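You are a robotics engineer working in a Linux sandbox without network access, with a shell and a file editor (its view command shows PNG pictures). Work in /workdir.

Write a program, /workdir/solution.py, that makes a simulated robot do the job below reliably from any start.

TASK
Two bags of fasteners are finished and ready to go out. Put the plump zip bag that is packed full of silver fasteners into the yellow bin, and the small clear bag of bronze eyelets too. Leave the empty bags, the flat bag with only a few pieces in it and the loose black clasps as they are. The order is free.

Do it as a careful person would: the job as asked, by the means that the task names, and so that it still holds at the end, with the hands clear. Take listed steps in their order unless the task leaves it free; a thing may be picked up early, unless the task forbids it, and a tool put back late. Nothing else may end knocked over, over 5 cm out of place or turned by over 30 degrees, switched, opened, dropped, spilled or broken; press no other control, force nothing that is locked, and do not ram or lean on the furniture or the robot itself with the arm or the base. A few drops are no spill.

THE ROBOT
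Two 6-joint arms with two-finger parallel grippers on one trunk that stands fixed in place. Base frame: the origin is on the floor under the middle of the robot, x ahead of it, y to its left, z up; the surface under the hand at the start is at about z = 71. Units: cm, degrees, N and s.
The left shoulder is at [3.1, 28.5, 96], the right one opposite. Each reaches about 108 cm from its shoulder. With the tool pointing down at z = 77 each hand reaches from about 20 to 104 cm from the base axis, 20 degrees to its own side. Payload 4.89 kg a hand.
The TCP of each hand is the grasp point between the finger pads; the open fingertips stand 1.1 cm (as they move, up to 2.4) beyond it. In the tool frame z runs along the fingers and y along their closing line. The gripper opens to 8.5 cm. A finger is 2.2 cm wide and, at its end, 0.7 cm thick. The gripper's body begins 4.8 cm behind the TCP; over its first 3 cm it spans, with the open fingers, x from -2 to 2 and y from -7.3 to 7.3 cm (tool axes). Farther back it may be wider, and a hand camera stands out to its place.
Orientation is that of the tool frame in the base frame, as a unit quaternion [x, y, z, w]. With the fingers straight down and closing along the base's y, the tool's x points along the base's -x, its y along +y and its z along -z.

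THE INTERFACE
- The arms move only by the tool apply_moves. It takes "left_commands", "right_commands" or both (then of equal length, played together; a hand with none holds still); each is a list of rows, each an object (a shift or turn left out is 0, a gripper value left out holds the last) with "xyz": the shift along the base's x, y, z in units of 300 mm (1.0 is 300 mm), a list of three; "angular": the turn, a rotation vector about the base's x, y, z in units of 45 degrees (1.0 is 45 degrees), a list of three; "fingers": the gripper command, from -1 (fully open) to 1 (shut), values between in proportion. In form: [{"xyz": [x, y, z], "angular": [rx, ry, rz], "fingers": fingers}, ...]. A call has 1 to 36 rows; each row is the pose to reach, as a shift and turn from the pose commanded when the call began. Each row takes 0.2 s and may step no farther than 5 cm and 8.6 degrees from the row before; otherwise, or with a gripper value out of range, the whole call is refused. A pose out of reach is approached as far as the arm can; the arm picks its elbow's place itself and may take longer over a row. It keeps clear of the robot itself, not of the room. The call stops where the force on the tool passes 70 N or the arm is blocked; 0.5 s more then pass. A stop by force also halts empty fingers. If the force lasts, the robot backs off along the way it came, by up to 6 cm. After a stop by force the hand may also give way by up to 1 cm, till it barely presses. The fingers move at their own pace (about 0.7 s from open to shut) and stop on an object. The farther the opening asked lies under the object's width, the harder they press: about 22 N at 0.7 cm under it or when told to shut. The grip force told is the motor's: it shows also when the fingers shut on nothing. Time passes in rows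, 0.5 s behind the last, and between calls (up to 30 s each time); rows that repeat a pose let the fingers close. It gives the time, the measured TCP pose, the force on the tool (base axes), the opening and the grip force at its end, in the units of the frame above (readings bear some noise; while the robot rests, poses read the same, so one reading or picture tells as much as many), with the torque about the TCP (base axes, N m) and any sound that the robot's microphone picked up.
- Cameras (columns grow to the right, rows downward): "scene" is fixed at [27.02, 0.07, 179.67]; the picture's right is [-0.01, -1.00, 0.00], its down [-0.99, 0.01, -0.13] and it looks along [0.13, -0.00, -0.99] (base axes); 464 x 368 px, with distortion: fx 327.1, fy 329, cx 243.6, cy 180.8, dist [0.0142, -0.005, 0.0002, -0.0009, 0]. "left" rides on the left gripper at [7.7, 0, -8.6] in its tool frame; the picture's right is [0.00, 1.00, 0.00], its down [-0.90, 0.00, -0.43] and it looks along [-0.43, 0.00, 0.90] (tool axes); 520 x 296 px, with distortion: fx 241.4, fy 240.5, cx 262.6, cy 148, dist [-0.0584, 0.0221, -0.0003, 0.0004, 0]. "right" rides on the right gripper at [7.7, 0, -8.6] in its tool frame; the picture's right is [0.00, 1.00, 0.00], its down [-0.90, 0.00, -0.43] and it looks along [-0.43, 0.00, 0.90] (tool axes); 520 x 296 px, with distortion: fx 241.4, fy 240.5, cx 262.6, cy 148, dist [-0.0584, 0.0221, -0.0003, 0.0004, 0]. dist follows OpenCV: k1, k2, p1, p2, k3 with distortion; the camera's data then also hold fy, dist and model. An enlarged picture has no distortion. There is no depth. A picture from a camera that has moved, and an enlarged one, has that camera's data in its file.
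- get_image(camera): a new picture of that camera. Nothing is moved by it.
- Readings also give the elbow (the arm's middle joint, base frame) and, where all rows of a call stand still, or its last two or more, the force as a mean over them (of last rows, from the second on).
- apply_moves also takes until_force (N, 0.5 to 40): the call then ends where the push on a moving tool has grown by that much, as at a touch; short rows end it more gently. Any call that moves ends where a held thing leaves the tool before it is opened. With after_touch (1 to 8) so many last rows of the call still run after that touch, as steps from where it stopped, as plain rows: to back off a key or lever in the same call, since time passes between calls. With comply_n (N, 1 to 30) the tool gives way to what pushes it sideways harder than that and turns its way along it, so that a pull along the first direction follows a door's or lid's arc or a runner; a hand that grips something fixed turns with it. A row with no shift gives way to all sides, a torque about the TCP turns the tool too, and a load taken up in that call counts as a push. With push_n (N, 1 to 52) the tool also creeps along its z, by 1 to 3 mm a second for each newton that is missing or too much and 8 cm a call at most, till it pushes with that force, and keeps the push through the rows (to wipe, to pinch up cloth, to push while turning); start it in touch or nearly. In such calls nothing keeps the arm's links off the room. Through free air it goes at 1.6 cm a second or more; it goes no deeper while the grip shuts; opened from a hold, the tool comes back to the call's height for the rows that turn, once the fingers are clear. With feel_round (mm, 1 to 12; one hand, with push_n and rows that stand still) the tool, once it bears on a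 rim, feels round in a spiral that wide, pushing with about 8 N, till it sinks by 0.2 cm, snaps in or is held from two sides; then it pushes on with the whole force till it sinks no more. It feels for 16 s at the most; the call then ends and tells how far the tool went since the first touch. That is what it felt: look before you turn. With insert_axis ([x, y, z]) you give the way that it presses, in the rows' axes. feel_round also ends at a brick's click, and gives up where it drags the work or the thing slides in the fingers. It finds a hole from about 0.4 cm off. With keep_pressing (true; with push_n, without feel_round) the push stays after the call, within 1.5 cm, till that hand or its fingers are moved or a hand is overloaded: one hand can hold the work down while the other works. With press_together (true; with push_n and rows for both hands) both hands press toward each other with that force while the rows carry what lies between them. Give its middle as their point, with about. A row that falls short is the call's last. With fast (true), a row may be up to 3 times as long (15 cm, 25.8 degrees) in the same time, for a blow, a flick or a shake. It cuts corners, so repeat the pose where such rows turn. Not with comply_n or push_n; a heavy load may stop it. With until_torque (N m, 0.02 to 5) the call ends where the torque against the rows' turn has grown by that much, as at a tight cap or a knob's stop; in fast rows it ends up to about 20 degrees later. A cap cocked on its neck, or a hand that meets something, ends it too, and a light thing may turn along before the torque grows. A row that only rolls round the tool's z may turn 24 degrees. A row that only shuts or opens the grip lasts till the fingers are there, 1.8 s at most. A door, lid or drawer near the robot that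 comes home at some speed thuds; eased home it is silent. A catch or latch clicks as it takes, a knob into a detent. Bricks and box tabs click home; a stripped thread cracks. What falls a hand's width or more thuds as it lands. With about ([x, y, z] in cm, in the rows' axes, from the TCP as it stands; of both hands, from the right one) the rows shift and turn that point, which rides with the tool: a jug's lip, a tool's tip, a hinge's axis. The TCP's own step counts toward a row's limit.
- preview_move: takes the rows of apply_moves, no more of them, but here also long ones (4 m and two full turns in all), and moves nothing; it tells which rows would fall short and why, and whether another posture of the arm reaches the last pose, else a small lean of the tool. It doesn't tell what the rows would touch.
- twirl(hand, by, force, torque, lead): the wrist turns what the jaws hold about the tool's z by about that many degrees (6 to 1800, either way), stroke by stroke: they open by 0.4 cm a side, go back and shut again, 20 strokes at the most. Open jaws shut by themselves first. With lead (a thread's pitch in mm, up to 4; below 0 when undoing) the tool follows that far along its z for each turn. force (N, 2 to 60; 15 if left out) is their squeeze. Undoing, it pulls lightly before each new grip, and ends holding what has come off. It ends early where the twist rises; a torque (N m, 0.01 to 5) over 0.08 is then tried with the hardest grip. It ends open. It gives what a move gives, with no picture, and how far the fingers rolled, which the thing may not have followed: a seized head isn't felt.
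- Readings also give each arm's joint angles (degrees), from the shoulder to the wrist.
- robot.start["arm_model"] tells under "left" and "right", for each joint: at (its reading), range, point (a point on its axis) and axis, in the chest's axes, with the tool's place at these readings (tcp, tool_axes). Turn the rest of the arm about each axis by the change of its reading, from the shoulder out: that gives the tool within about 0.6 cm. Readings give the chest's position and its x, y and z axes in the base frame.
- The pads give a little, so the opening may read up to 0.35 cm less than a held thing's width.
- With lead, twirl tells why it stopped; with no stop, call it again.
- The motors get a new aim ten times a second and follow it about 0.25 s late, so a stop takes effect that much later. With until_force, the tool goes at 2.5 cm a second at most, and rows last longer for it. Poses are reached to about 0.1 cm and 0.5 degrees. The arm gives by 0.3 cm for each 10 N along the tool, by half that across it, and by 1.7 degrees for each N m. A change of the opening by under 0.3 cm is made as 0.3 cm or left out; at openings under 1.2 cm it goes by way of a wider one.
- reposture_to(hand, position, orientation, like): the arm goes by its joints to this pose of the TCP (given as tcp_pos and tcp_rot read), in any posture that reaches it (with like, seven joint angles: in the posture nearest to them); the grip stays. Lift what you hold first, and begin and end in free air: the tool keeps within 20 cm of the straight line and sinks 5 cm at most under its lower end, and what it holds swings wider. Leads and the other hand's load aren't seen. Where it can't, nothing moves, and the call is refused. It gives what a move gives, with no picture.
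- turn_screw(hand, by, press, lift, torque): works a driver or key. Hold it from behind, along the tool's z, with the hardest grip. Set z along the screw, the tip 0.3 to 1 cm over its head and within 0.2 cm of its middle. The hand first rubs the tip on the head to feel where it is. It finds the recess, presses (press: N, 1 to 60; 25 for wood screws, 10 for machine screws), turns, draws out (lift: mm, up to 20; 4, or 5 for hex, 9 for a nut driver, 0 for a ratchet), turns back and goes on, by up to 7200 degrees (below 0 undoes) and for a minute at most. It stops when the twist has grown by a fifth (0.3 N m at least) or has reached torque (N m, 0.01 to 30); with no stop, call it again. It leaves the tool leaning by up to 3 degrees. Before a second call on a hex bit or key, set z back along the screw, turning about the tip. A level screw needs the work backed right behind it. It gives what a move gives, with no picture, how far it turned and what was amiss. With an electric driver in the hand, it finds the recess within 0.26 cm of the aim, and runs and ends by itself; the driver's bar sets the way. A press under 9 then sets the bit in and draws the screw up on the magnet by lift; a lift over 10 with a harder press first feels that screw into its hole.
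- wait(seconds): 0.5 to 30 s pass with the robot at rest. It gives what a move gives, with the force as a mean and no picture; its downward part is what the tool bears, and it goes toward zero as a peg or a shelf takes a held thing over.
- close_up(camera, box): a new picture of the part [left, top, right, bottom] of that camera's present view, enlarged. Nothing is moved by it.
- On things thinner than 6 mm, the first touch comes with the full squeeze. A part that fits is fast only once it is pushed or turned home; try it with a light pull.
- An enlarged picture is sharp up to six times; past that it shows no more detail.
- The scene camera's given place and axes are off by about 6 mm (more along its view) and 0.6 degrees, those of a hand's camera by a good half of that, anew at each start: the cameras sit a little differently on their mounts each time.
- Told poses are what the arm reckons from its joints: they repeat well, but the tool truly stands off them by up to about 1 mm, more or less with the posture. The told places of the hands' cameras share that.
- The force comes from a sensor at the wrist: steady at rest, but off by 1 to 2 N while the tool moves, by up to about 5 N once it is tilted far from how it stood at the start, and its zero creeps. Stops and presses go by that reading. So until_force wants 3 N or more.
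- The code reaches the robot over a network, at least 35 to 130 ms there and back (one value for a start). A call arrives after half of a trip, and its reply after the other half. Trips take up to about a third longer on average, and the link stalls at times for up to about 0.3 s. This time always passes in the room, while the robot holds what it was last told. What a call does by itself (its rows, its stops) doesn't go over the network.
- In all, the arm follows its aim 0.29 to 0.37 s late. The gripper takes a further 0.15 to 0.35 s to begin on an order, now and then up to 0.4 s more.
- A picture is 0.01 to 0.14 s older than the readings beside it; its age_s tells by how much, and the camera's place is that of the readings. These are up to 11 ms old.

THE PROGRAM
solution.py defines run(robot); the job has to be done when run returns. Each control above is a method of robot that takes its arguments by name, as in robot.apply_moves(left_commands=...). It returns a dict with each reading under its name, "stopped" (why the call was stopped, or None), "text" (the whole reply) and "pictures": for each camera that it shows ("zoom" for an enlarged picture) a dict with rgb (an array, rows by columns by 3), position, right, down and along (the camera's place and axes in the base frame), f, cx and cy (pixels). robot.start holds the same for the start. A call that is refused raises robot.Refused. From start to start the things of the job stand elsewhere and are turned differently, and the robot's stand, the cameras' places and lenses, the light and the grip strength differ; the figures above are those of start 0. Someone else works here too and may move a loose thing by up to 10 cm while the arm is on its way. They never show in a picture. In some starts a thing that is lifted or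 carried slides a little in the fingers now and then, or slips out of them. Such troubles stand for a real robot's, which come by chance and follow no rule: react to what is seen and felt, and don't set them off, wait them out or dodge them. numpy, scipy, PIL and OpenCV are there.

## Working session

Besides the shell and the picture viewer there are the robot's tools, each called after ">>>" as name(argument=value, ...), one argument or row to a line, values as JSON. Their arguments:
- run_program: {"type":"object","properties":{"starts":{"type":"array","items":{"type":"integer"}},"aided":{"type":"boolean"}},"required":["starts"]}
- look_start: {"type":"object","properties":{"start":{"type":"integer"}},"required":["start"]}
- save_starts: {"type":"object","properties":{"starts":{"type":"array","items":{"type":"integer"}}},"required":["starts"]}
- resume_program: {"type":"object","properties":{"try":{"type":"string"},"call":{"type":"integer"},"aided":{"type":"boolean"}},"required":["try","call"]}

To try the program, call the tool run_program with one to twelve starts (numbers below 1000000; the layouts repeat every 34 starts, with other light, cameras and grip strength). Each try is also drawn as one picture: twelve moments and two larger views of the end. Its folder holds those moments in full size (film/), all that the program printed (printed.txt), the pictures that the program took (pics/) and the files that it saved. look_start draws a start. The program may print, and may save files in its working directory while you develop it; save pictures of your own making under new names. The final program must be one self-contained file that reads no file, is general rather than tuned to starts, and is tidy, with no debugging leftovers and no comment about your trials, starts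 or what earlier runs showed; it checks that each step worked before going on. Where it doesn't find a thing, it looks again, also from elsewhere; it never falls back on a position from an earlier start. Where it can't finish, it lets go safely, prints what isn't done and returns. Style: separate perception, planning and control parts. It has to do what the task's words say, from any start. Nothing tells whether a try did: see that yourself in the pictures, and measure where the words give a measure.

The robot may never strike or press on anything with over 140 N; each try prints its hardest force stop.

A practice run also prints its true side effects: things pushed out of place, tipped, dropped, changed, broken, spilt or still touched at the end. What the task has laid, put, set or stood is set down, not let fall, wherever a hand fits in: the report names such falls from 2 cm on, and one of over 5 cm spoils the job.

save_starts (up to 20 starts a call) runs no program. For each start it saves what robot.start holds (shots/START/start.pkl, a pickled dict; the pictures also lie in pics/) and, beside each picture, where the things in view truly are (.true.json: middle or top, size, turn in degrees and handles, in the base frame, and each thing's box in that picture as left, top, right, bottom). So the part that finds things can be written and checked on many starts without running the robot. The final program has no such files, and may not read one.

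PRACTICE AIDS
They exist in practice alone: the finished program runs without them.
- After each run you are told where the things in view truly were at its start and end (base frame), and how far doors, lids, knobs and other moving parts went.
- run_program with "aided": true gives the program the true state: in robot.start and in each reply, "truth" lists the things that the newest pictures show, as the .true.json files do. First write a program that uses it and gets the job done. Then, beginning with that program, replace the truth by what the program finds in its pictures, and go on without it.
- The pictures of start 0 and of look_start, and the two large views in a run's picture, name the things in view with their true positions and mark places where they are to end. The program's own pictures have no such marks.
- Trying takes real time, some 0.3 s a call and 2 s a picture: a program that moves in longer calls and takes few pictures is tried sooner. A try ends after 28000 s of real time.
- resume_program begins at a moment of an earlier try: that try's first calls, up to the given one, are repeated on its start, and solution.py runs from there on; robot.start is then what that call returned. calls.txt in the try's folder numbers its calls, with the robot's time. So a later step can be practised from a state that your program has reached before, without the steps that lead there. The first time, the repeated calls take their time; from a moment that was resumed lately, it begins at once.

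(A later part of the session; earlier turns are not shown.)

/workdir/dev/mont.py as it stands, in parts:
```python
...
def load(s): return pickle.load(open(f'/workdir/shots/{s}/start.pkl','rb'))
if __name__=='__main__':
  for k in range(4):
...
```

View /workdir/dev/m0.png

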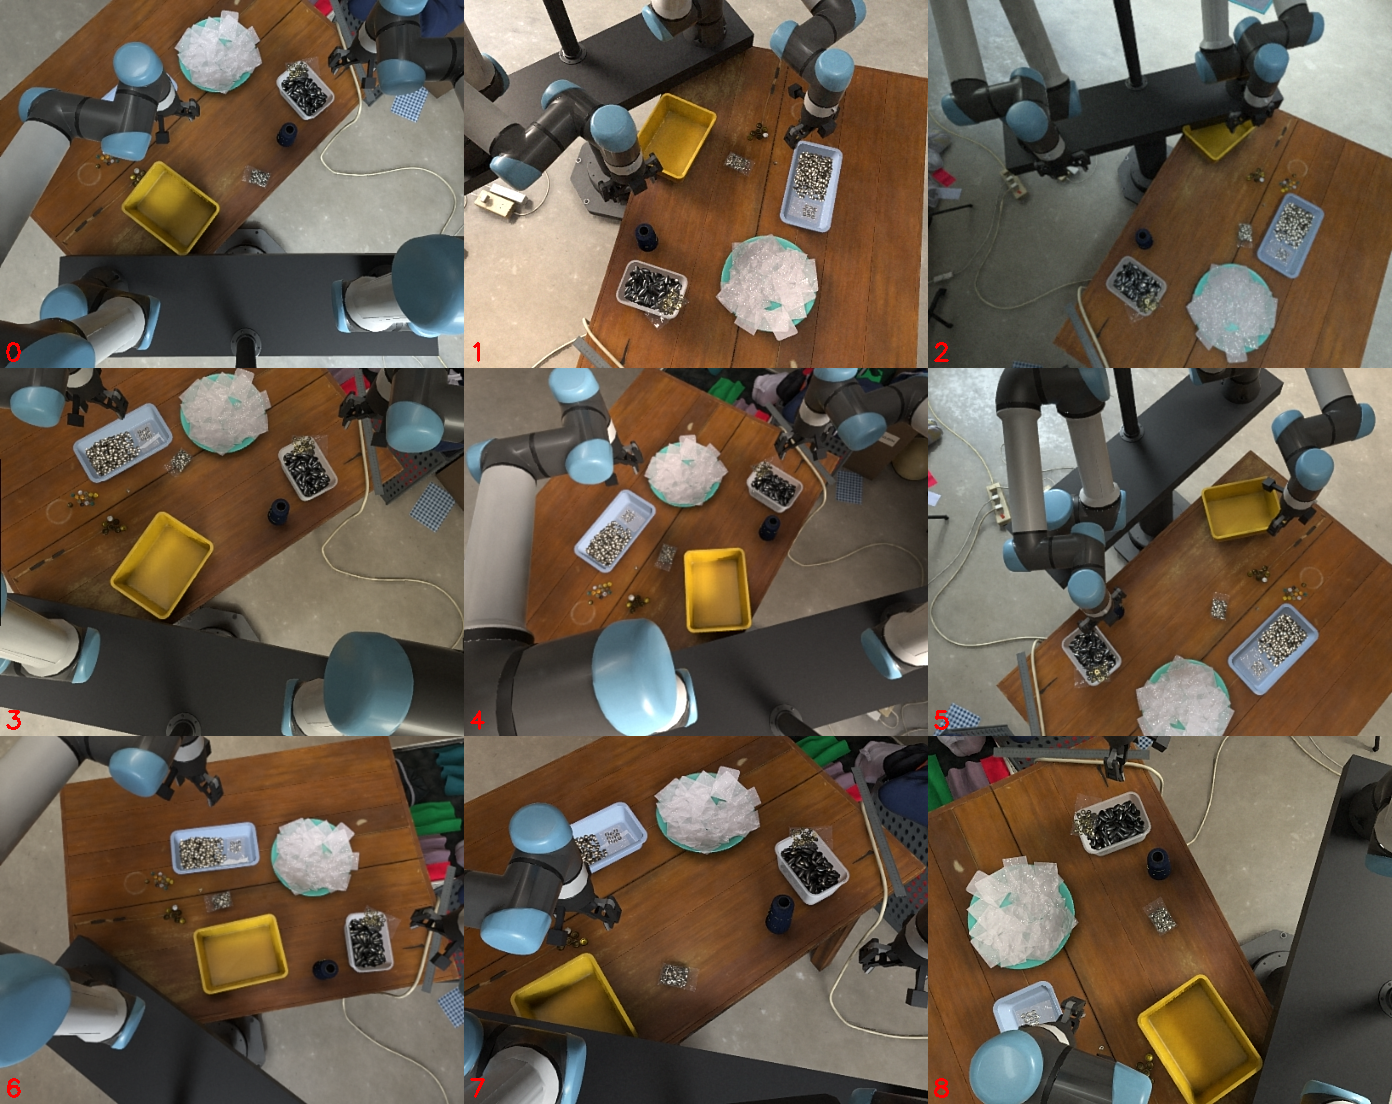

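View /workdir/dev/m1.png

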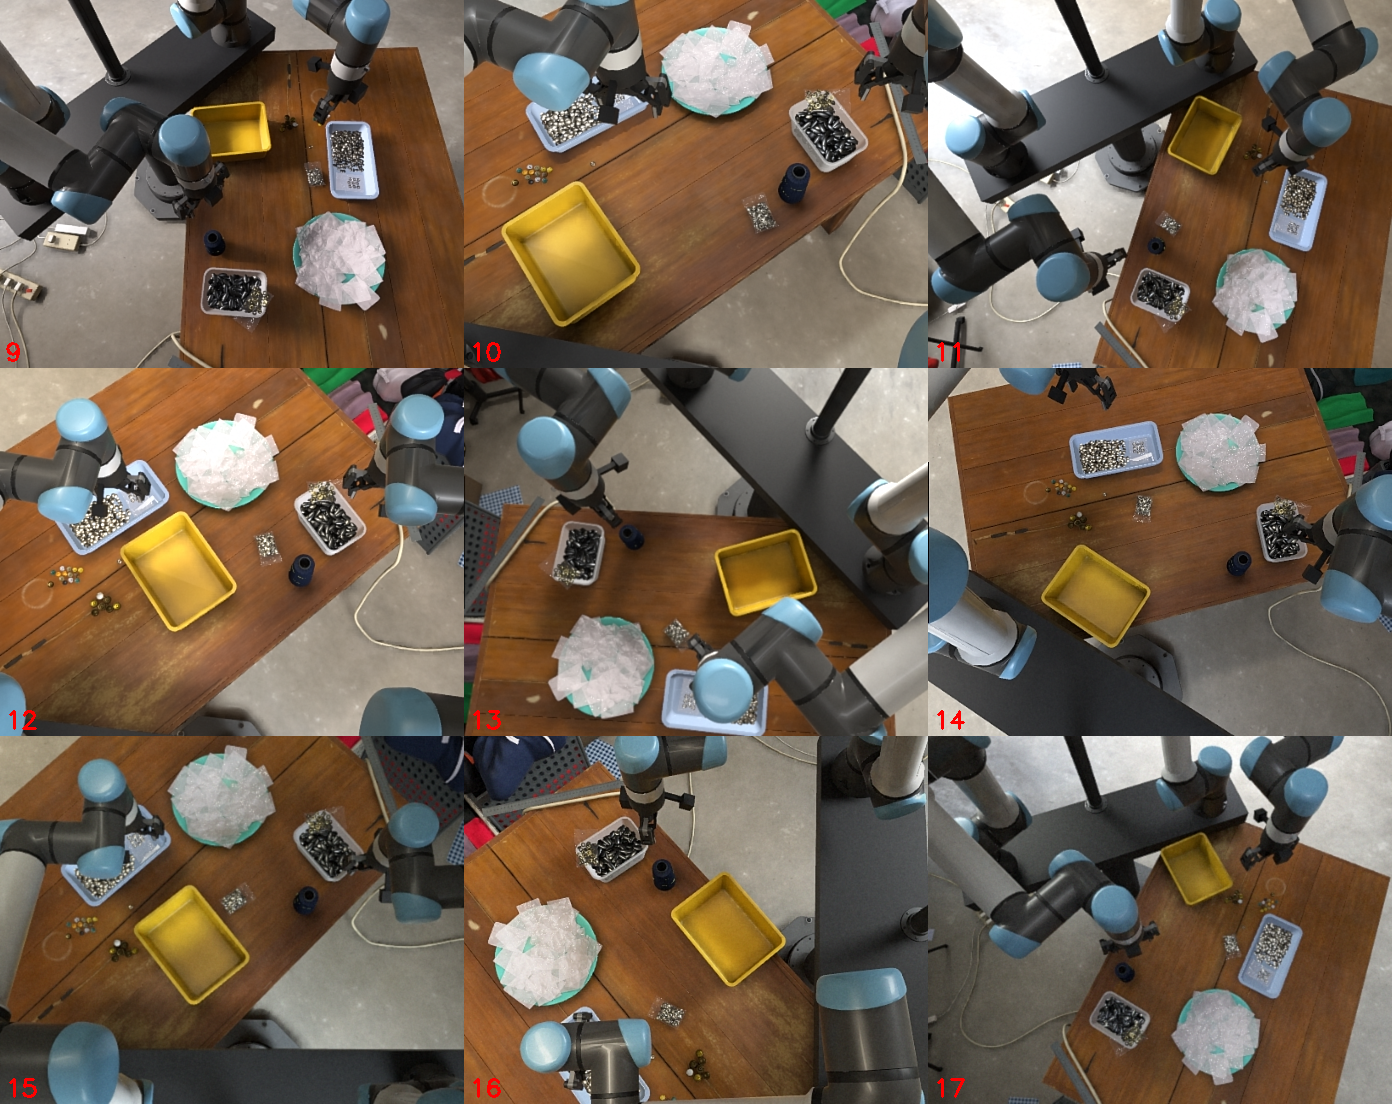

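View /workdir/dev/m2.png

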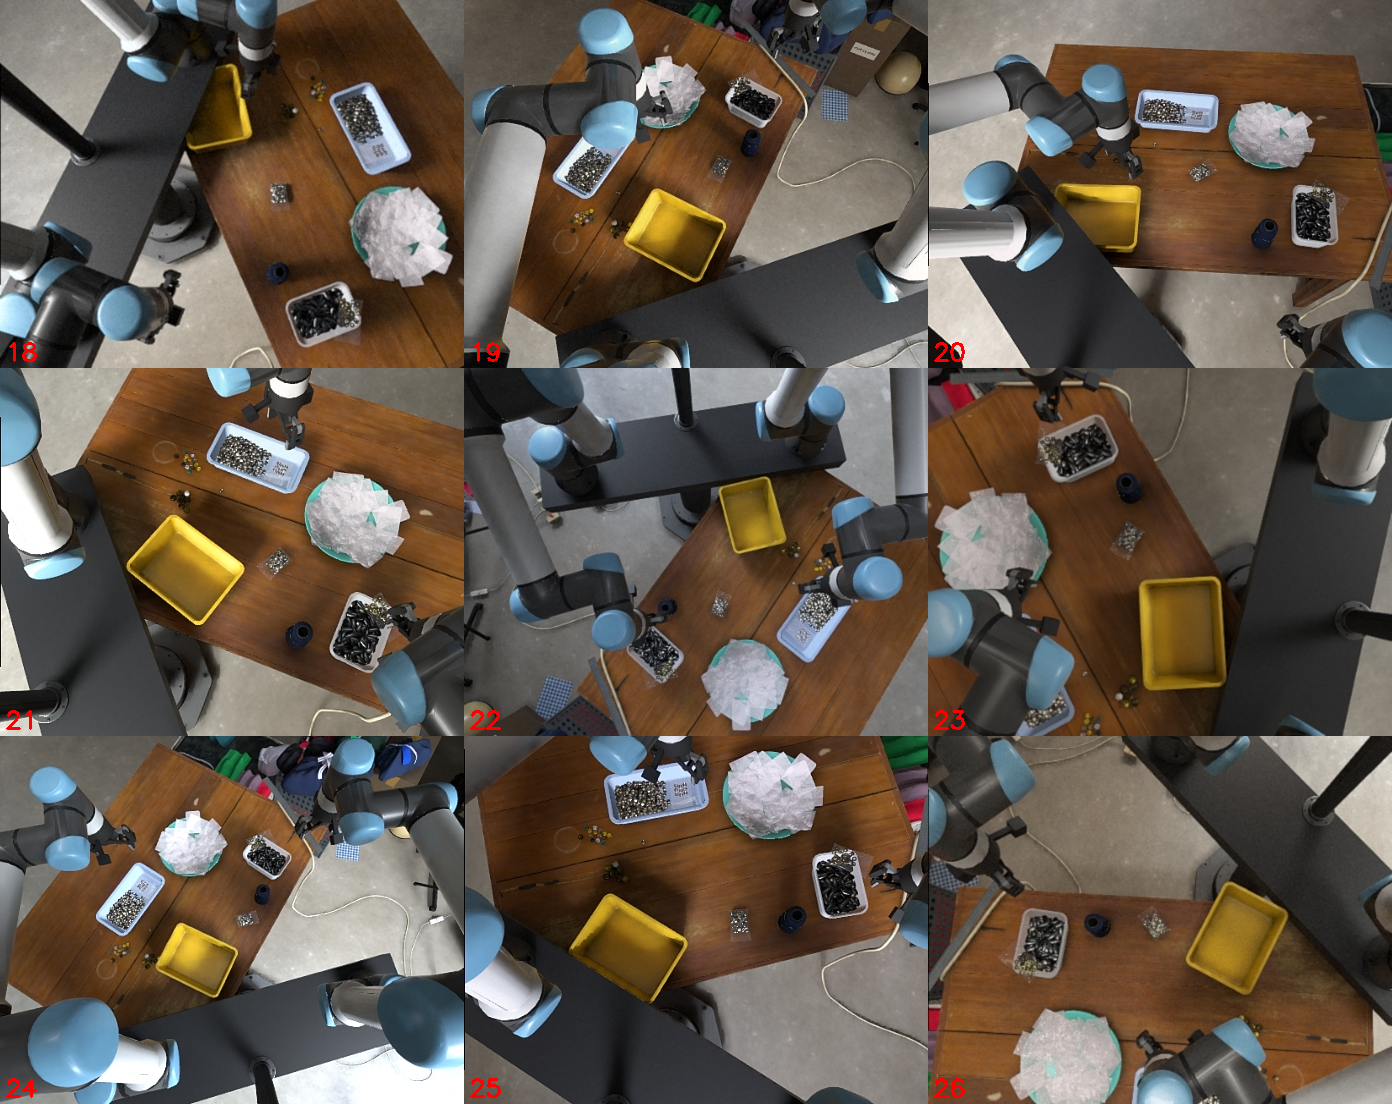

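View /workdir/dev/m3.png

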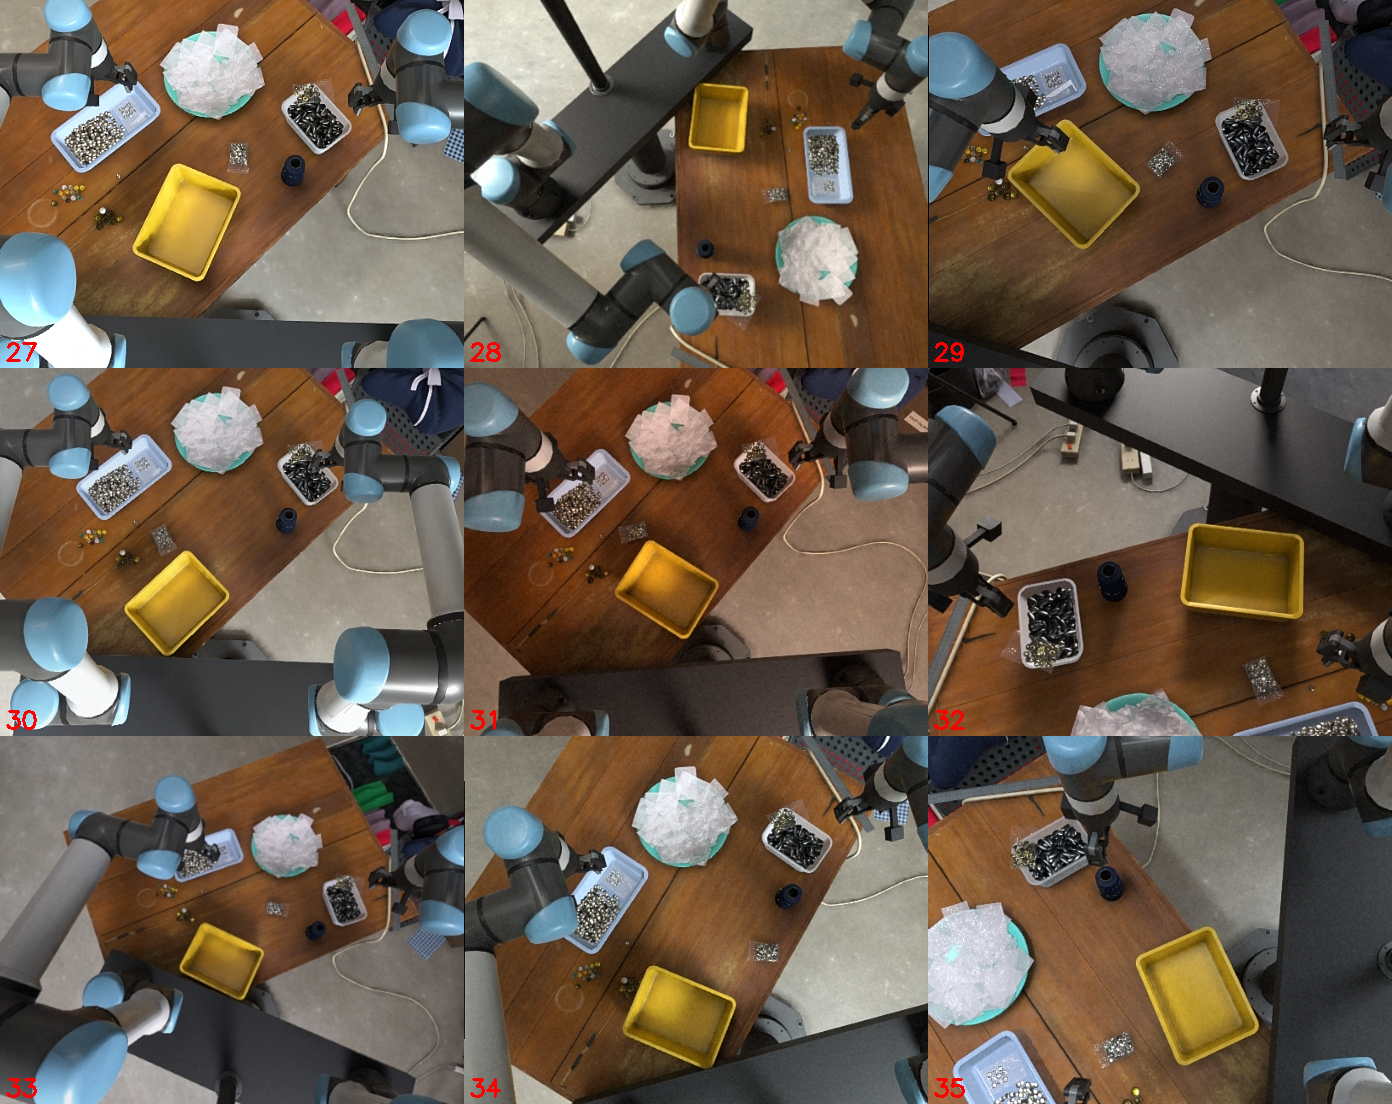

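```bash
cd /workdir; python3 - <<'E'
import json,pickle,numpy as np
for s in range(34):
    T={}
    for c in ('scene','left','right'):
        for o in json.load(open(f'/workdir/shots/{s}/pics/000_{c}.true.json'))['things']:
            T[o['name']+('T' if 'top' in o else '')]=o
    b=T['dispatch binT']; g=T['filled snap bag']; e=T['bronze eyelet bag']
    d=pickle.load(open(f'/workdir/shots/{s}/start.pkl','rb'))
    print(s,'bin',b['top'],b['yaw'],'snap',g['centre'][:2],g['yaw'],'eye',e['centre'][:2],e['yaw'], d['left_tcp_rot'],d['right_tcp_rot'], d['chest position'], d['pictures']['left']['f'],d['pictures']['left']['rgb'].shape)
E
```

```text
0 bin [30.6, 22.9, 71.4] -37.0 snap [41.0, -3.8] -19.0 eye [74.6, -18.8] -170.0 [0.0, 1.0, 0.0, 0.0] [0.0, 1.0, 0.0, 0.0] [-0.0, 0.02, 96.01] 241.4 (296, 520, 3)
1 bin [34.2, 12.6, 71.4] 31.0 snap [50.8, 26.7] -58.0 eye [78.1, -15.2] -170.0 [0.0, 1.0, 0.001, 0.0] [0.0, 1.0, 0.001, 0.0] [0.01, 0.01, 96.0] 241.4 (296, 520, 3)
2 bin [19.9, 26.0, 71.3] 26.0 snap [61.8, 21.8] -113.0 eye [74.6, -18.8] -170.0 [-0.001, 1.0, 0.007, 0.004] [0.0, 1.0, 0.008, 0.004] [-0.53, -1.35, 95.98] 241.4 (296, 520, 3)
3 bin [32.2, 15.6, 71.4] -112.0 snap [64.7, 19.7] 62.0 eye [74.6, -18.8] -170.0 [0.0, 1.0, 0.0, 0.001] [0.0, 1.0, 0.0, 0.0] [-0.0, -0.01, 96.01] 241.4 (296, 520, 3)
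4 bin [31.0, 8.8, 71.4] -101.0 snap [46.8, 22.4] 58.0 eye [67.5, -18.8] -170.0 [0.0, 1.0, 0.0, 0.0] [0.0, 1.0, 0.0, 0.001] [0.02, 0.0, 96.0] 241.4 (296, 520, 3)
5 bin [39.4, 6.6, 71.4] -33.0 snap [56.6, -22.3] 33.0 eye [44.5, -66.0] 145.0 [0.0, 1.0, 0.0, 0.0] [-0.001, 1.0, -0.001, 0.001] [-0.02, -0.01, 96.0] 241.4 (296, 520, 3)
6 bin [39.5, 13.2, 71.4] -132.0 snap [49.5, 29.3] 49.0 eye [71.1, -15.2] -170.0 [0.0, 1.0, -0.001, 0.0] [0.001, 1.0, 0.002, 0.001] [0.0, -0.02, 95.98] 241.4 (296, 520, 3)Traceback (most recent call last):
  File "<stdin>", line 7, in <module>
KeyError: 'dispatch binT'
```

```bash
cd /workdir; cat > dev/truth.py <<'E'
import json,pickle,numpy as np
def truth(s):
    T={}
    for c in ('scene','left','right'):
        for o in json.load(open(f'/workdir/shots/{s}/pics/000_{c}.true.json'))['things']:
            n=o['name']
            if n=='dispatch bin':
                o=dict(o); o['centre']=o.get('centre',o.get('top'))
            T[n]=o
    return T
def load(s): return pickle.load(open(f'/workdir/shots/{s}/start.pkl','rb'))
E
cd dev; python3 - <<'E'
from truth import *
names=set()
for s in range(34):
    T=truth(s); d=load(s); names|=set(T)
    b=T.get('dispatch bin',{}); g=T['filled snap bag']; e=T['bronze eyelet bag']
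    print(s,'bin',b.get('centre'),b.get('yaw'),'snap',g['centre'][:2],g['yaw'],'eye',e['centre'][:2],e['yaw'], d['chest position'], d['pictures']['left']['f'],d['left_joint angles'])
print(names)
E
```

```text
0 bin [30.6, 22.9, 75.0] -37.0 snap [41.0, -3.8] -19.0 eye [74.6, -18.8] -170.0 [-0.0, 0.02, 96.01] 241.4 [12.0, 6.5, 0.0, 106.7, 113.3, 90.0, 12.0]
1 bin [34.2, 12.6, 71.4] 31.0 snap [50.8, 26.7] -58.0 eye [78.1, -15.2] -170.0 [0.01, 0.01, 96.0] 241.4 [-7.5, 13.2, 0.0, 95.0, 108.3, 90.1, -7.5]
2 bin [19.8, 26.0, 74.9] 26.0 snap [61.8, 21.8] -113.0 eye [74.6, -18.8] -170.0 [-0.53, -1.35, 95.98] 241.4 [-0.1, -28.7, 0.0, 137.6, 108.9, 89.9, 0.0]
3 bin [32.2, 15.6, 71.4] -112.0 snap [64.7, 19.7] 62.0 eye [74.6, -18.8] -170.0 [-0.0, -0.01, 96.01] 241.4 [-5.3, 15.3, 0.0, 97.4, 112.8, 90.0, -5.3]
4 bin [31.0, 8.8, 71.4] -101.0 snap [46.8, 22.4] 58.0 eye [67.5, -18.8] -170.0 [0.02, 0.0, 96.0] 241.4 [0.5, 10.3, 0.0, 93.8, 104.2, 90.0, 0.5]
5 bin [39.4, 6.6, 71.4] -33.0 snap [56.6, -22.3] 33.0 eye [44.5, -66.0] 145.0 [-0.02, -0.01, 96.0] 241.4 [28.8, 21.6, 0.0, 76.5, 98.1, 90.0, 28.8]
6 bin [39.5, 13.2, 71.4] -132.0 snap [49.5, 29.3] 49.0 eye [71.1, -15.2] -170.0 [0.0, -0.02, 95.98] 241.4 [-13.4, 8.6, 0.0, 92.3, 100.8, 89.9, -13.4]
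7 bin [17.4, 29.2, 74.9] 132.0 snap [32.8, 10.8] 179.0 eye [71.1, -15.3] -170.0 [-0.43, -1.29, 95.98] 241.4 [0.0, -28.6, 0.0, 137.5, 108.9, 90.0, 0.0]
8 bin [31.4, 23.4, 71.4] -128.0 snap [49.7, -2.0] -130.0 eye [74.6, -18.8] -170.0 [0.0, -0.01, 95.99] 241.4 [0.6, 1.6, 0.0, 103.5, 105.1, 90.0, 0.6]
9 bin [34.6, 12.3, 71.4] -40.0 snap [64.0, 22.3] 51.0 eye [78.1, -22.3] -170.0 [0.02, -0.02, 96.0] 241.4 [4.1, 11.2, 0.0, 94.9, 106.1, 90.1, 3.8]
10 bin [33.5, 26.4, 75.0] 136.0 snap [51.1, -10.9] -60.0 eye [78.1, -22.3] -170.0 [0.0, -0.01, 95.98] 241.4 [14.8, 7.0, 0.0, 98.1, 105.1, 90.0, 14.8]
11 bin [31.5, 23.8, 71.4] -146.0 snap [52.6, -2.8] 114.0 eye [78.1, -15.2] -170.0 [-0.02, 0.01, 96.0] 241.4 [-0.2, 0.7, 0.0, 105.9, 106.7, 90.0, -0.1]
12 bin [53.8, 12.9, 75.0] 131.0 snap [63.8, -8.3] 111.0 eye [78.1, -22.3] -170.0 [-0.0, 0.01, 96.0] 241.4 [3.9, 16.0, 0.0, 95.3, 111.3, 90.0, 3.9]
13 bin [32.2, 19.7, 71.4] -116.0 snap [62.3, 16.5] 1.0 eye [74.6, -18.8] -170.0 [0.0, 0.01, 95.99] 241.4 [2.5, 5.6, 0.0, 98.8, 104.3, 89.9, 2.6]
14 bin [28.9, 19.9, 71.4] 178.0 snap [58.5, 23.5] 114.0 eye [78.1, -15.2] -170.0 [-0.0, -0.01, 95.99] 241.4 [-11.5, 15.6, 0.0, 85.9, 101.5, 90.0, -11.5]
15 bin [42.1, 15.7, 71.4] 129.0 snap [55.2, 4.2] -145.0 eye [74.6, -18.8] -170.0 [0.0, 0.0, 95.99] 241.4 [1.2, 16.9, 0.0, 96.0, 112.9, 90.0, 1.2]
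16 bin [39.5, 3.7, 71.4] 43.0 snap [53.8, 25.5] -111.0 eye [78.1, -15.2] -170.0 [0.0, -0.01, 96.0] 241.4 [-7.3, 19.6, 0.0, 92.7, 112.3, 90.0, -7.3]
17 bin [30.5, 27.0, 71.4] -85.0 snap [61.7, 29.2] -101.0 eye [78.1, -15.2] -170.0 [0.01, 0.02, 96.01] 241.4 [-12.5, -12.6, 0.0, 112.2, 99.6, 90.0, -12.6]
18 bin [19.7, 25.4, 74.9] 32.0 snap [47.3, 7.6] -154.0 eye [74.6, -18.8] -170.0 [-0.53, -1.31, 96.0] 241.4 [0.0, -28.7, 0.0, 137.5, 108.9, 89.9, 0.0]
19 bin [32.7, 18.1, 75.0] 135.0 snap [50.2, -1.7] 47.0 eye [74.6, -18.8] -170.0 [0.01, -0.02, 95.99] 241.4 [13.2, 4.6, 0.0, 96.9, 101.5, 90.0, 13.3]
20 bin [21.3, 29.0, 74.9] 46.0 snap [57.5, 21.5] -100.0 eye [74.6, -11.7] -170.0 [-0.53, -1.43, 96.0] 241.4 [0.0, -28.7, 0.0, 137.5, 108.9, 89.9, 0.0]
21 bin [31.0, 16.8, 71.4] 28.0 snap [53.8, 9.9] 106.0 eye [71.1, -15.2] -170.0 [-0.0, 0.01, 96.0] 241.4 [-3.2, 13.9, 0.0, 97.1, 111.1, 90.0, -3.2]
22 bin [30.3, 17.6, 71.4] -86.0 snap [59.7, 1.5] 60.0 eye [78.1, -22.3] -170.0 [0.01, -0.0, 95.99] 241.4 [1.0, 7.0, 0.0, 100.4, 107.4, 90.0, 1.0]
23 bin [28.9, 12.9, 71.4] -162.0 snap [48.0, -5.0] -15.0 eye [71.1, -22.3] -170.0 [-0.0, 0.0, 96.0] 241.4 [14.7, 14.7, 0.0, 91.4, 106.2, 89.9, 14.7]
24 bin [32.4, 12.8, 71.4] -40.0 snap [43.4, -9.3] 178.0 eye [71.1, -22.3] -170.0 [0.0, -0.0, 96.0] 241.4 [3.2, 20.1, 0.0, 82.6, 102.7, 90.0, 3.1]
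25 bin [25.5, 18.7, 71.4] 0.0 snap [46.3, -2.5] 126.0 eye [74.6, -18.8] -170.0 [0.01, 0.0, 95.98] 241.4 [2.8, 14.9, 0.0, 92.7, 107.6, 90.0, 2.8]
26 bin [31.5, 10.5, 71.4] -70.0 snap [45.3, -8.0] 174.0 eye [78.1, -22.3] -170.0 [-0.02, -0.0, 96.0] 241.4 [10.2, 19.9, 0.0, 91.8, 111.8, 90.0, 10.2]
27 bin [39.6, 12.7, 71.4] 68.0 snap [58.7, 0.8] 90.0 eye [74.6, -18.8] -170.0 [0.01, -0.02, 96.01] 241.4 [-1.4, 17.1, 0.0, 93.4, 110.5, 90.0, -1.4]
28 bin [30.6, 19.6, 71.4] -143.0 snap [63.0, 13.1] 139.0 eye [78.1, -22.3] -170.0 [-0.0, 0.0, 96.01] 241.4 [-12.2, 18.8, 0.0, 94.3, 113.1, 90.0, -12.2]
29 bin [54.2, 16.5, 75.0] 153.0 snap [66.7, -1.0] -120.0 eye [81.7, -18.8] -170.0 [0.0, -0.01, 96.0] 241.4 [9.2, 10.1, 0.0, 102.3, 112.4, 90.0, 9.3]
30 bin [31.7, 13.9, 71.4] -134.0 snap [51.1, 20.4] 120.0 eye [78.1, -22.3] -170.0 [0.01, -0.0, 96.01] 241.4 [-2.6, 19.8, 0.0, 87.9, 107.6, 90.0, -2.6]
31 bin [38.1, 8.6, 71.4] 144.0 snap [57.0, 19.2] 12.0 eye [78.1, -22.3] -170.0 [0.0, -0.01, 96.0] 241.4 [2.7, 10.0, 0.0, 90.9, 100.9, 90.0, 2.7]
32 bin [35.4, 13.6, 71.4] 21.0 snap [53.0, 27.1] -40.0 eye [71.1, -15.2] -170.0 [0.0, -0.0, 96.0] 241.4 [-10.8, -2.8, 0.0, 115.7, 112.9, 90.0, -10.8]
33 bin [27.2, 17.6, 71.4] 177.0 snap [53.9, 5.9] -166.0 eye [71.1, -15.2] -170.0 [-0.0, -0.0, 95.99] 241.4 [-7.0, -4.3, 0.0, 110.0, 105.7, 90.1, -6.8]
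{'snap socket', 'dark-faced brass button', 'small button', 'dispatch bin', 'dished antique brass button', 'steel ruler', 'filled snap bag', 'pearl-faced button', 'clasp tub', 'part-filled zip bag', 'snap tray', 'snap stud', 'bright brass button', 'empty zip bag', 'bronze eyelet bag', 'stray snap socket', 'flat antique brass button', 'navy thread cone'}
```

>>> look_start(
  start=2,
)

```text
clock: 0.0
left_tcp_pos: [32.19, 27.26, 97.08]
left_tcp_rot: [-0.001, 1.0, 0.007, 0.004]
left_force: [0.0, 0.0, 0.0]
left_wrist_torque: [0.0, 0.0, 0.0]
left_finger_gap: 8.53
left_grip_force: 0.1
left_joint angles: [-0.1, -28.7, 0.0, 137.6, 108.9, 89.9, 0.0]
left_elbow: [-14.41, 41.29, 133.31]
right_tcp_pos: [32.17, -29.96, 96.18]
right_tcp_rot: [0.0, 1.0, 0.008, 0.004]
right_force: [0.0, 0.0, 0.0]
right_wrist_torque: [0.0, 0.0, 0.0]
right_finger_gap: 8.53
right_grip_force: 0.0
right_joint angles: [0.0, -28.7, 0.0, 137.5, 108.9, 90.0, 0.0]
right_elbow: [-14.41, -41.3, 133.29]
chest position: [-0.53, -1.35, 95.98]
chest axes: [[1.0, -0.0002, 0.0063], [0.0001, 0.9999, 0.0156], [-0.0063, -0.0156, 0.9999]]
pictures: runs/003_start2/pics/000_scene.png, runs/003_start2/pics/000_right.png, runs/003_start2/pics/000_left.png
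```

```bash
cd /workdir; python3 - <<'E'
import cv2,numpy as np
a=[cv2.imread(f'runs/003_start2/pics/000_{c}.png') for c in ('scene','left','right')]
s=cv2.resize(a[0],None,fx=2,fy=2,interpolation=cv2.INTER_CUBIC)
r=np.vstack([a[1],a[2],np.zeros((736-592,520,3),np.uint8)])
cv2.imwrite('dev/v.png',np.hstack([s,r]))
E
```

```text
(no output)
```

View /workdir/dev/v.png

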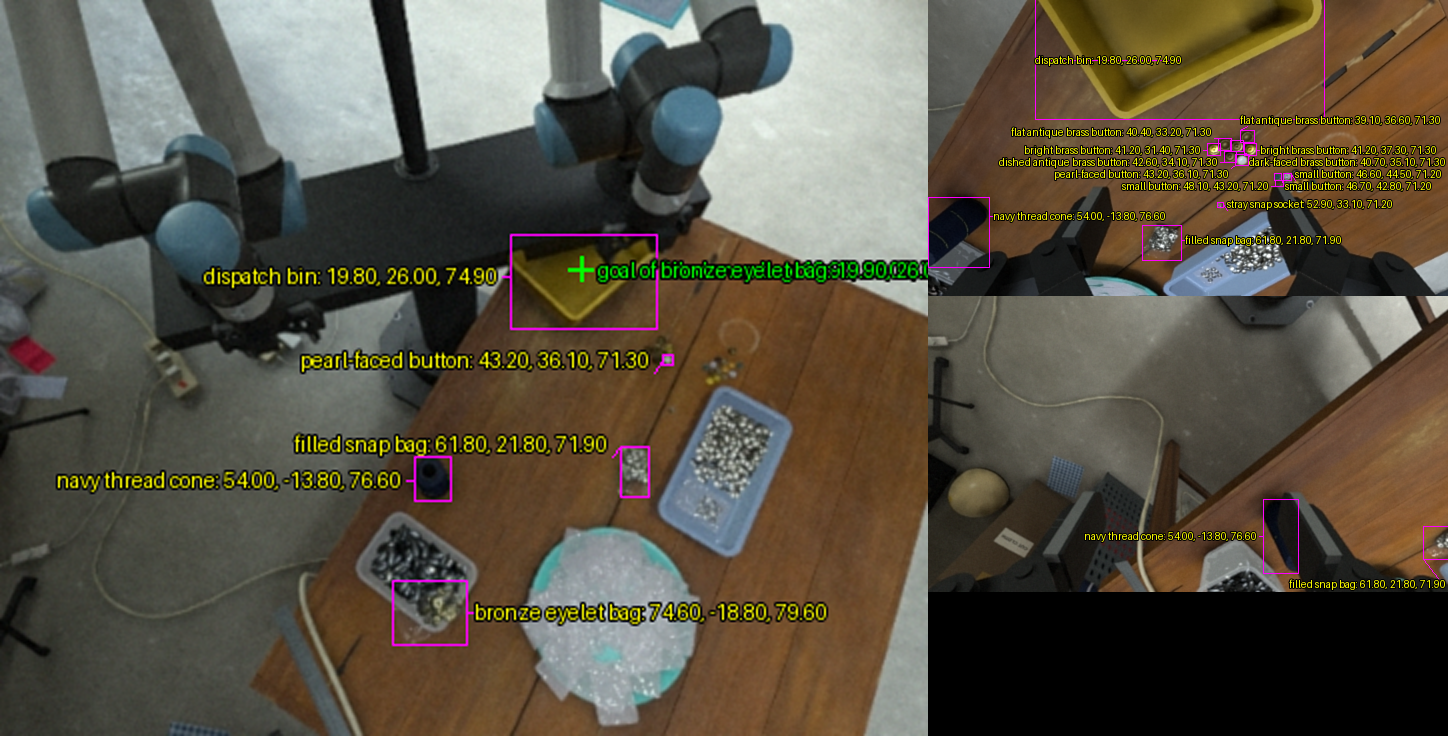

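```bash
cd /workdir; cat > dev/lib.py <<'E'
import numpy as np, cv2, pickle
from scipy.spatial.transform import Rotation as Rot
DOWN=Rot.from_quat([0,1,0,0])
def down(yaw): return Rot.from_euler('z',yaw,degrees=True)*DOWN
class R:
    def __init__(s,robot):
        s.r=robot; s.st=robot.start
        s.cmd={h:(np.array(s.st[h+'_tcp_pos'],float),Rot.from_quat(s.st[h+'_tcp_rot'])) for h in('left','right')}
    def go(s,h,p=None,rot=None,fing=None,step=4.5,hold=0,**kw):
        p0,r0=np.array(s.st[h+'_tcp_pos'],float),Rot.from_quat(s.st[h+'_tcp_rot'])
        p=p0 if p is None else np.array(p,float); rot=r0 if rot is None else rot
        d=p-p0; rv=np.degrees((rot*r0.inv()).as_rotvec())
        n=max(1,int(np.ceil(max(np.linalg.norm(d)/step,np.linalg.norm(rv)/8))))
        rows=[dict(xyz=list(d*i/n/30),angular=list(rv*i/n/45)) for i in range(1,n+1)]
        rows+= [dict(rows[-1]) for _ in range(hold)]
        if fing is not None:
            for r in rows: r['fingers']=fing
        s.st=s.r.apply_moves(**{h+'_commands':rows},**kw)
        print(h,np.round(p,1),'->',s.st[h+'_tcp_pos'],s.st[h+'_force'],'gap',s.st[h+'_finger_gap'],s.st[h+'_grip_force'],s.st['stopped'],list(s.st.get('pictures',{})))
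        return s.st
def project(pic,P):
    d=np.asarray(P,float)-pic['position']
    return np.array([pic['cx']+pic['f']*(d@pic['right'])/(d@pic['along']),pic['cy']+pic.get('fy',pic['f'])*(d@pic['down'])/(d@pic['along'])])
def thing(st,name):
    t=st['truth']
    if isinstance(t,dict): t=t.get('things',t)
    for o in t:
        if o['name']==name and 'centre' in o: return o
E
cat dev/lib.py > solution.py; cat >> solution.py <<'E'
def run(robot):
    r=R(robot)
    print(type(robot.start['truth']), str(robot.start['truth'])[:300])
    sb=thing(robot.start,'filled snap bag'); eb=thing(robot.start,'bronze eyelet bag')
    sc=robot.start['pictures']['scene']
    for o in (sb,eb):
        u,v=project(sc,o['centre'])
        z=robot.close_up(camera='scene',box=[int(u-39),int(v-31),int(u+39),int(v+31)])
        print({k:(v if k!='rgb' else v.shape) for k,v in z['pictures']['zoom'].items()}, list(z))
    c=np.array(eb['centre'])
    st=r.go('right',c+[0,0,14],down(0))
    print(st['text'])
    z=robot.get_image(camera='right'); print(list(z))
    u,v=project(z['pictures']['right'],c)
    z=robot.close_up(camera='right',box=[int(u-130),int(v-74),int(u+130),int(v+74)])
    print({k:(v if k!='rgb' else v.shape) for k,v in z['pictures']['zoom'].items()})
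    for yaw in (90,-90):
        r.go('right',c+[0,0,8],down(yaw/2))
        r.go('right',c+[0,0,8],down(yaw))
        z=robot.get_image(camera='right')
        u,v=project(z['pictures']['right'],c)
        z=robot.close_up(camera='right',box=[int(u-130),int(v-74),int(u+130),int(v+74)])
        r.go('right',c+[0,0,8],down(0))
    r.go('right',[60,-40,100],down(0))
    c=np.array(sb['centre'])
    r.go('left',c+[0,0,26],down(0))
    r.go('left',c+[0,0,14],down(0))
    z=robot.get_image(camera='left')
    u,v=project(z['pictures']['left'],c)
    z=robot.close_up(camera='left',box=[int(u-130),int(v-74),int(u+130),int(v+74)])
    print(robot.preview_move(left_commands=[dict(xyz=[0,-1,0]),dict(xyz=[2,-1,0])]))
E
```

```text
(no output)
```

>>> run_program(
  starts=[0],
  aided=true,
)

```text
start 0: the program ran to its end; ended at 22 s after 21 calls; force stops 0; side effects: none; picture: runs/004_start0/film.png
truly, at the start (base frame, cm): filled snap bag middle [41.0, -3.8, 71.9], turned -19.0 degrees; dispatch bin top [30.6, 22.9, 71.4], turned -37.0 degrees; bronze eyelet bag middle [74.6, -18.8, 79.6], turned -170.0 degrees; clasp tub middle [68.0, -19.6, 75.0], turned 130.0 degrees; navy thread cone middle [54.0, -13.8, 76.6], turned 135.0 degrees; stray snap socket middle [52.9, 33.1, 71.2], turned 135.0 degrees; dished antique brass button middle [42.6, 34.1, 71.3], turned 155.0 degrees; empty zip bag middle [74.0, 12.9, 73.1]; empty zip bag middle [72.5, 8.5, 73.0]; dispatch bin middle [30.6, 22.9, 75.0], turned -37.0 degrees; pearl-faced button middle [43.2, 36.2, 71.3], turned -105.0 degrees; dark-faced brass button middle [40.7, 35.1, 71.3], turned -145.0 degrees; snap tray middle [66.2, 36.5, 73.5], turned 132.0 degrees; snap stud middle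 [70.6, 31.3, 71.6], turned 55.0 degrees; part-filled zip bag middle [70.8, 31.5, 71.6]; snap socket middle [70.1, 32.6, 71.6], turned 95.0 degrees
truly, at the end (base frame, cm): filled snap bag middle [41.0, -3.8, 71.9], turned -19.0 degrees; dispatch bin top [30.6, 22.9, 71.4], turned -37.0 degrees; bronze eyelet bag middle [74.6, -18.8, 79.6], turned -170.0 degrees; navy thread cone middle [54.0, -13.8, 76.6], turned 135.0 degrees; dispatch bin middle [30.6, 22.9, 75.0], turned -37.0 degrees; clasp tub middle [68.0, -19.6, 75.0], turned 130.0 degrees; empty zip bag middle [72.5, 8.5, 73.0]; empty zip bag middle [75.0, 8.6, 72.7]; empty zip bag middle [75.8, 6.3, 72.7]; empty zip bag middle [74.0, 12.9, 73.1]; steel ruler middle [87.6, -37.3, 71.0], turned -163.0 degrees; empty zip bag middle [75.7, 11.9, 72.3]; empty zip bag middle [80.2, -1.5, 73.5]; empty zip bag middle [79.4, 3.4, 72.6]; empty zip bag middle [80.5, -0.5, 73.3]; empty zip bag middle [76.5, 14.2, 72.3]
row 2: the arm would meet the other arm; short by 46.7 cm and 0.0 degrees; no clear posture reaches the last pose from here)', 'truth': [{'name': 'filled snap bag', 'centre': [41.0, -3.8, 71.9], 'size': [5.1, 8.8, 1.7], 'yaw': -19.0, 'tilt': 1, 'foot_top_z': [70.9, 72.8]}, {'name': 'dispatch bin', 'top': [30.6, 22.9, 71.4], 'size': [15.8, 21.8], 'yaw': -37.0}, {'name': 'bronze eyelet bag', 'centre': [74.6, -18.8, 79.6], 'size': [5.6, 10.8, 1.7], 'yaw': -170.0, 'tilt': 10, 'foot_top_z': [78.2, 81.0]}, {'name': 'navy thread cone', 'centre': [54.0, -13.8, 76.6], 'size': [6.1, 6.1, 11.3], 'yaw': 135.0, 'tilt': 0, 'foot_top_z': [71.0, 82.3]}, {'name': 'dispatch bin', 'centre': [30.6, 22.9, 75.0], 'size': [18.0, 24.0, 8.0], 'yaw': -37.0, 'tilt': 0, 'foot_top_z': [71.0, 79.0]}, {'name': 'clasp tub', 'centre':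 [68.0, -19.6, 75.0], 'size': [11.2, 16.6, 8.0], 'yaw': 130.0, 'tilt': 0, 'foot_top_z': [71.0, 79.0]}, {'name': 'empty zip bag', 'centre': [72.5, 8.5, 73.0], 'corners': [[68.1, 6.3, 75.2], [73.2, 3.1, 73.2], [77.2, 10.9, 71.4], [72.3, 14.0, 73.4]], 'top_z': 75.2}, {'name': 'empty zip bag', 'centre': [75.0, 8.6, 72.7], 'corners': [[72.9, 3.6, 73.4], [78.6, 4.9, 71.4], [77.0, 13.7, 72.2], [71.5, 12.4, 74.7]], 'top_z': 74.7}, {'name': 'empty zip bag', 'centre': [75.8, 6.3, 72.7], 'corners': [[74.0, 1.3, 73.5], [79.8, 2.9, 72.1], [77.6, 11.5, 72.0], [72.1, 10.0, 74.5]], 'top_z': 74.5}, {'name': 'empty zip bag', 'centre': [74.0, 12.9, 73.1], 'corners': [[70.5, 8.9, 74.0], [76.3, 8.2, 72.0], [77.6, 17.1, 72.5], [72.0, 17.7, 75.3]], 'top_z': 75.3}, {'name': 'steel ruler', 'centre': [87.6, -37.3, 71.0], 'size': [43.0, 2.8, 0.1], 'yaw': -163.0, 'tilt': 0, 'foot_top_z': [71.0, 71.1]}, {'name': 'empty zip bag', 'centre': [75.7, 11.9, 72.3], 'corners': [[75.9, 6.2, 72.0], [80.8, 9.9, 71.5], [75.9, 17.2, 73.1], [71.0, 13.6, 74.0]], 'top_z': 74.0}, {'name': 'dished antique brass button', 'centre': [42.6, 34.1, 71.3], 'size': [2.0, 2.0, 0.6], 'yaw': 155.0, 'tilt': 0, 'foot_top_z': [71.0, 71.6]}, {'name': 'empty zip bag', 'centre': [80.2, -1.5, 73.5], 'corners': [[78.5, -6.0, 75.9], [84.5, -4.6, 75.0], [81.9, 3.4, 71.4], [76.0, 2.0, 72.4]], 'top_z': 75.9}, {'name': 'empty zip bag', 'centre': [79.4, 3.4, 72.6], 'corners': [[74.7, 1.3, 74.1], [80.1, -1.7, 74.0], [84.3, 5.9, 71.5], [78.8, 8.9, 71.8]], 'top_z': 74.1}, {'name': 'dark-faced brass button', 'centre': [40.7, 35.1, 71.3], 'size': [2.0, 2.0, 0.6], 'yaw': -145.0, 'tilt': 0, 'foot_top_z': [71.0, 71.6]}], 'pictures': {}}
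```

```bash
cd /workdir; cut -c1-420 runs/004_start0/printed.txt | head -60; ls runs/004_start0 runs/004_start0/pics; cat runs/004_start0/calls.txt | cut -c1-150 | head -8
```

```text
<class 'list'> [{'name': 'filled snap bag', 'centre': [41.0, -3.8, 71.9], 'size': [5.1, 8.8, 1.7], 'yaw': -19.0, 'tilt': 1, 'foot_top_z': [70.9, 72.8]}, {'name': 'dispatch bin', 'top': [30.6, 22.9, 71.4], 'size': [15.8, 21.8], 'yaw': -37.0}, {'name': 'bronze eyelet bag', 'centre': [74.6, -18.8, 79.6], 'size': [5.6
{'position': array([2.7020e+01, 7.0000e-02, 1.7967e+02]), 'right': array([-0.0077, -1.    ,  0.    ]), 'down': array([-0.9914,  0.0076, -0.131 ]), 'along': array([ 0.131 , -0.001 , -0.9914]), 'f': 1946.1, 'cx': 170.2, 'cy': 185.8, 'age_s': 0.08, 'rgb': (374, 464, 3)} ['stopped', 'text', '5.95 times; it has an f, cx and cy of its own', 'truth', 'pictures']
{'position': array([2.7020e+01, 7.0000e-02, 1.7967e+02]), 'right': array([-0.0077, -1.    ,  0.    ]), 'down': array([-0.9914,  0.0076, -0.131 ]), 'along': array([ 0.131 , -0.001 , -0.9914]), 'f': 1948.2, 'cx': -103.6, 'cy': 818.3, 'age_s': 0.067, 'rgb': (374, 464, 3)} ['stopped', 'text', '5.96 times; it has an f, cx and cy of its own', 'truth', 'pictures']
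right [ 74.6 -18.8  93.6] -> [74.58, -18.76, 93.59] [-0.2, 0.2, -0.2] gap 8.51 0.0 None []
clock: 1.8
left_tcp_pos: [52.98, 18.33, 98.56]
left_tcp_rot: [0.0, 1.0, 0.0, 0.0]
left_force: [0.2, 0.4, 0.4]
left_wrist_torque: [-0.05, 0.01, 0.0]
left_finger_gap: 8.51
left_grip_force: 0.0
left_joint angles: [12.0, 6.5, 0.0, 106.7, 113.3, 90.0, 12.0]
left_elbow: [10.6, 40.31, 138.17]
right_tcp_pos: [74.58, -18.76, 93.59]
right_tcp_rot: [0.0, 1.0, -0.001, -0.002]
right_force: [-0.2, 0.2, -0.2]
right_wrist_torque: [-0.03, -0.05, 0.01]
right_finger_gap: 8.51
right_grip_force: 0.0
right_joint angles: [8.1, 34.8, 0.0, 74.7, 109.3, 90.1, 8.1]
right_elbow: [29.9, -37.88, 130.89]
right joints allow a turn about the tool's z of: [160.0, -180.0]
chest position: [-0.0, 0.02, 96.01]
chest axes: [[1.0, 0.0001, 0.0], [-0.0001, 1.0, 0.0], [0.0, 0.0, 1.0]]
['stopped', 'text', 'taken', 'truth', 'pictures']
{'position': array([ 66.91, -18.74, 102.24]), 'right': array([-0.0015,  1.    , -0.    ]), 'down': array([0.9031, 0.0014, 0.4295]), 'along': array([ 4.295e-01,  6.000e-04, -9.031e-01]), 'f': 469.4, 'cx': 263.4, 'cy': 203.7, 'age_s': 0.091, 'rgb': (295, 520, 3)}
right [ 74.6 -18.8  87.6] -> [74.58, -18.83, 87.62] [-0.3, -0.3, -0.3] gap 8.51 0.1 None []
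right [ 74.6 -18.8  87.6] -> [74.58, -18.82, 87.62] [-0.7, -0.3, 0.3] gap 8.51 0.1 None []
right [ 74.6 -18.8  87.6] -> [74.63, -18.82, 87.58] [-0.4, 0.0, 0.0] gap 8.51 0.0 None []
right [ 74.6 -18.8  87.6] -> [74.62, -18.78, 87.58] [-0.8, -0.2, -0.3] gap 8.51 0.1 None []
right [ 74.6 -18.8  87.6] -> [74.62, -18.78, 87.58] [-1.0, 0.3, -0.9] gap 8.51 0.1 None []
right [ 74.6 -18.8  87.6] -> [74.6, -18.8, 87.61] [-0.8, -0.2, 0.2] gap 8.51 0.0 None []
right [ 60. -40. 100.] -> [59.93, -40.05, 100.02] [-0.7, 0.1, -0.4] gap 8.51 0.0 None []
left [41.  -3.8 97.9] -> [40.94, -3.86, 97.93] [1.1, 0.2, 0.1] gap 8.51 0.1 None []
left [41.  -3.8 85.9] -> [41.07, -3.68, 85.91] [0.3, 0.2, 0.4] gap 8.51 0.0 None []
{'stopped': None, 'text': 'left hand would fall short: row 2 (row 2: the arm would meet the other arm; short by 46.7 cm and 0.0 degrees; no clear posture reaches the last pose from here)', 'left hand would fall short': 'row 2 (row 2: the arm would meet the other arm; short by 46.7 cm and 0.0 degrees; no clear posture reaches the last pose from here)', 'truth': [{'name': 'filled snap bag', 'centre': [41.0, -3.8, 71.9]
runs/004_start0:
calls.txt
film
film.png
pics
printed.txt
solution.py

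runs/004_start0/pics:
000_left.json
000_left.png
000_right.json
000_right.png
000_scene.json
000_scene.png
001_zoom.json
001_zoom.png
002_zoom.json
002_zoom.png
004_right.json
004_right.png
005_zoom.json
005_zoom.png
009_right.json
009_right.png
010_zoom.json
010_zoom.png
015_right.json
015_right.png
016_zoom.json
016_zoom.png
023_left.json
023_left.png
024_zoom.json
024_zoom.png
1 0.1 s close_up
2 0.2 s close_up
3 1.8 s apply_moves
4 1.9 s get_image
5 2.0 s close_up
6 4.0 s apply_moves
7 5.9 s apply_moves
8 6.0 s get_image
```

```bash
cd /workdir; cat > dev/tile.py <<'E'
import sys,cv2,numpy as np
def tile(ims,cols,out,w=None):
    W=max(i.shape[1] for i in ims);H=max(i.shape[0] for i in ims)
    rows=(len(ims)+cols-1)//cols
    o=np.zeros((rows*H,cols*W,3),np.uint8)
    for k,i in enumerate(ims):
        o[k//cols*H:k//cols*H+i.shape[0],k%cols*W:k%cols*W+i.shape[1]]=i
    if w: o=cv2.resize(o,None,fx=w/o.shape[1],fy=w/o.shape[1],interpolation=cv2.INTER_AREA if w<o.shape[1] else cv2.INTER_CUBIC)
    cv2.imwrite(out,o)
if __name__=='__main__':
    ims=[]
    for f in sys.argv[2:]:
        i=cv2.imread(f); cv2.putText(i,f.split('/')[-1][:-4],(3,14),0,0.5,(0,255,0),1); ims.append(i)
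    tile(ims,int(sys.argv[1]),'/workdir/dev/v.png')
E
cd runs/004_start0/pics; python3 /workdir/dev/tile.py 3 001_zoom.png 002_zoom.png 004_right.png 005_zoom.png 009_right.png 010_zoom.png 016_zoom.png 023_left.png 024_zoom.png
```

```text
(no output)
```

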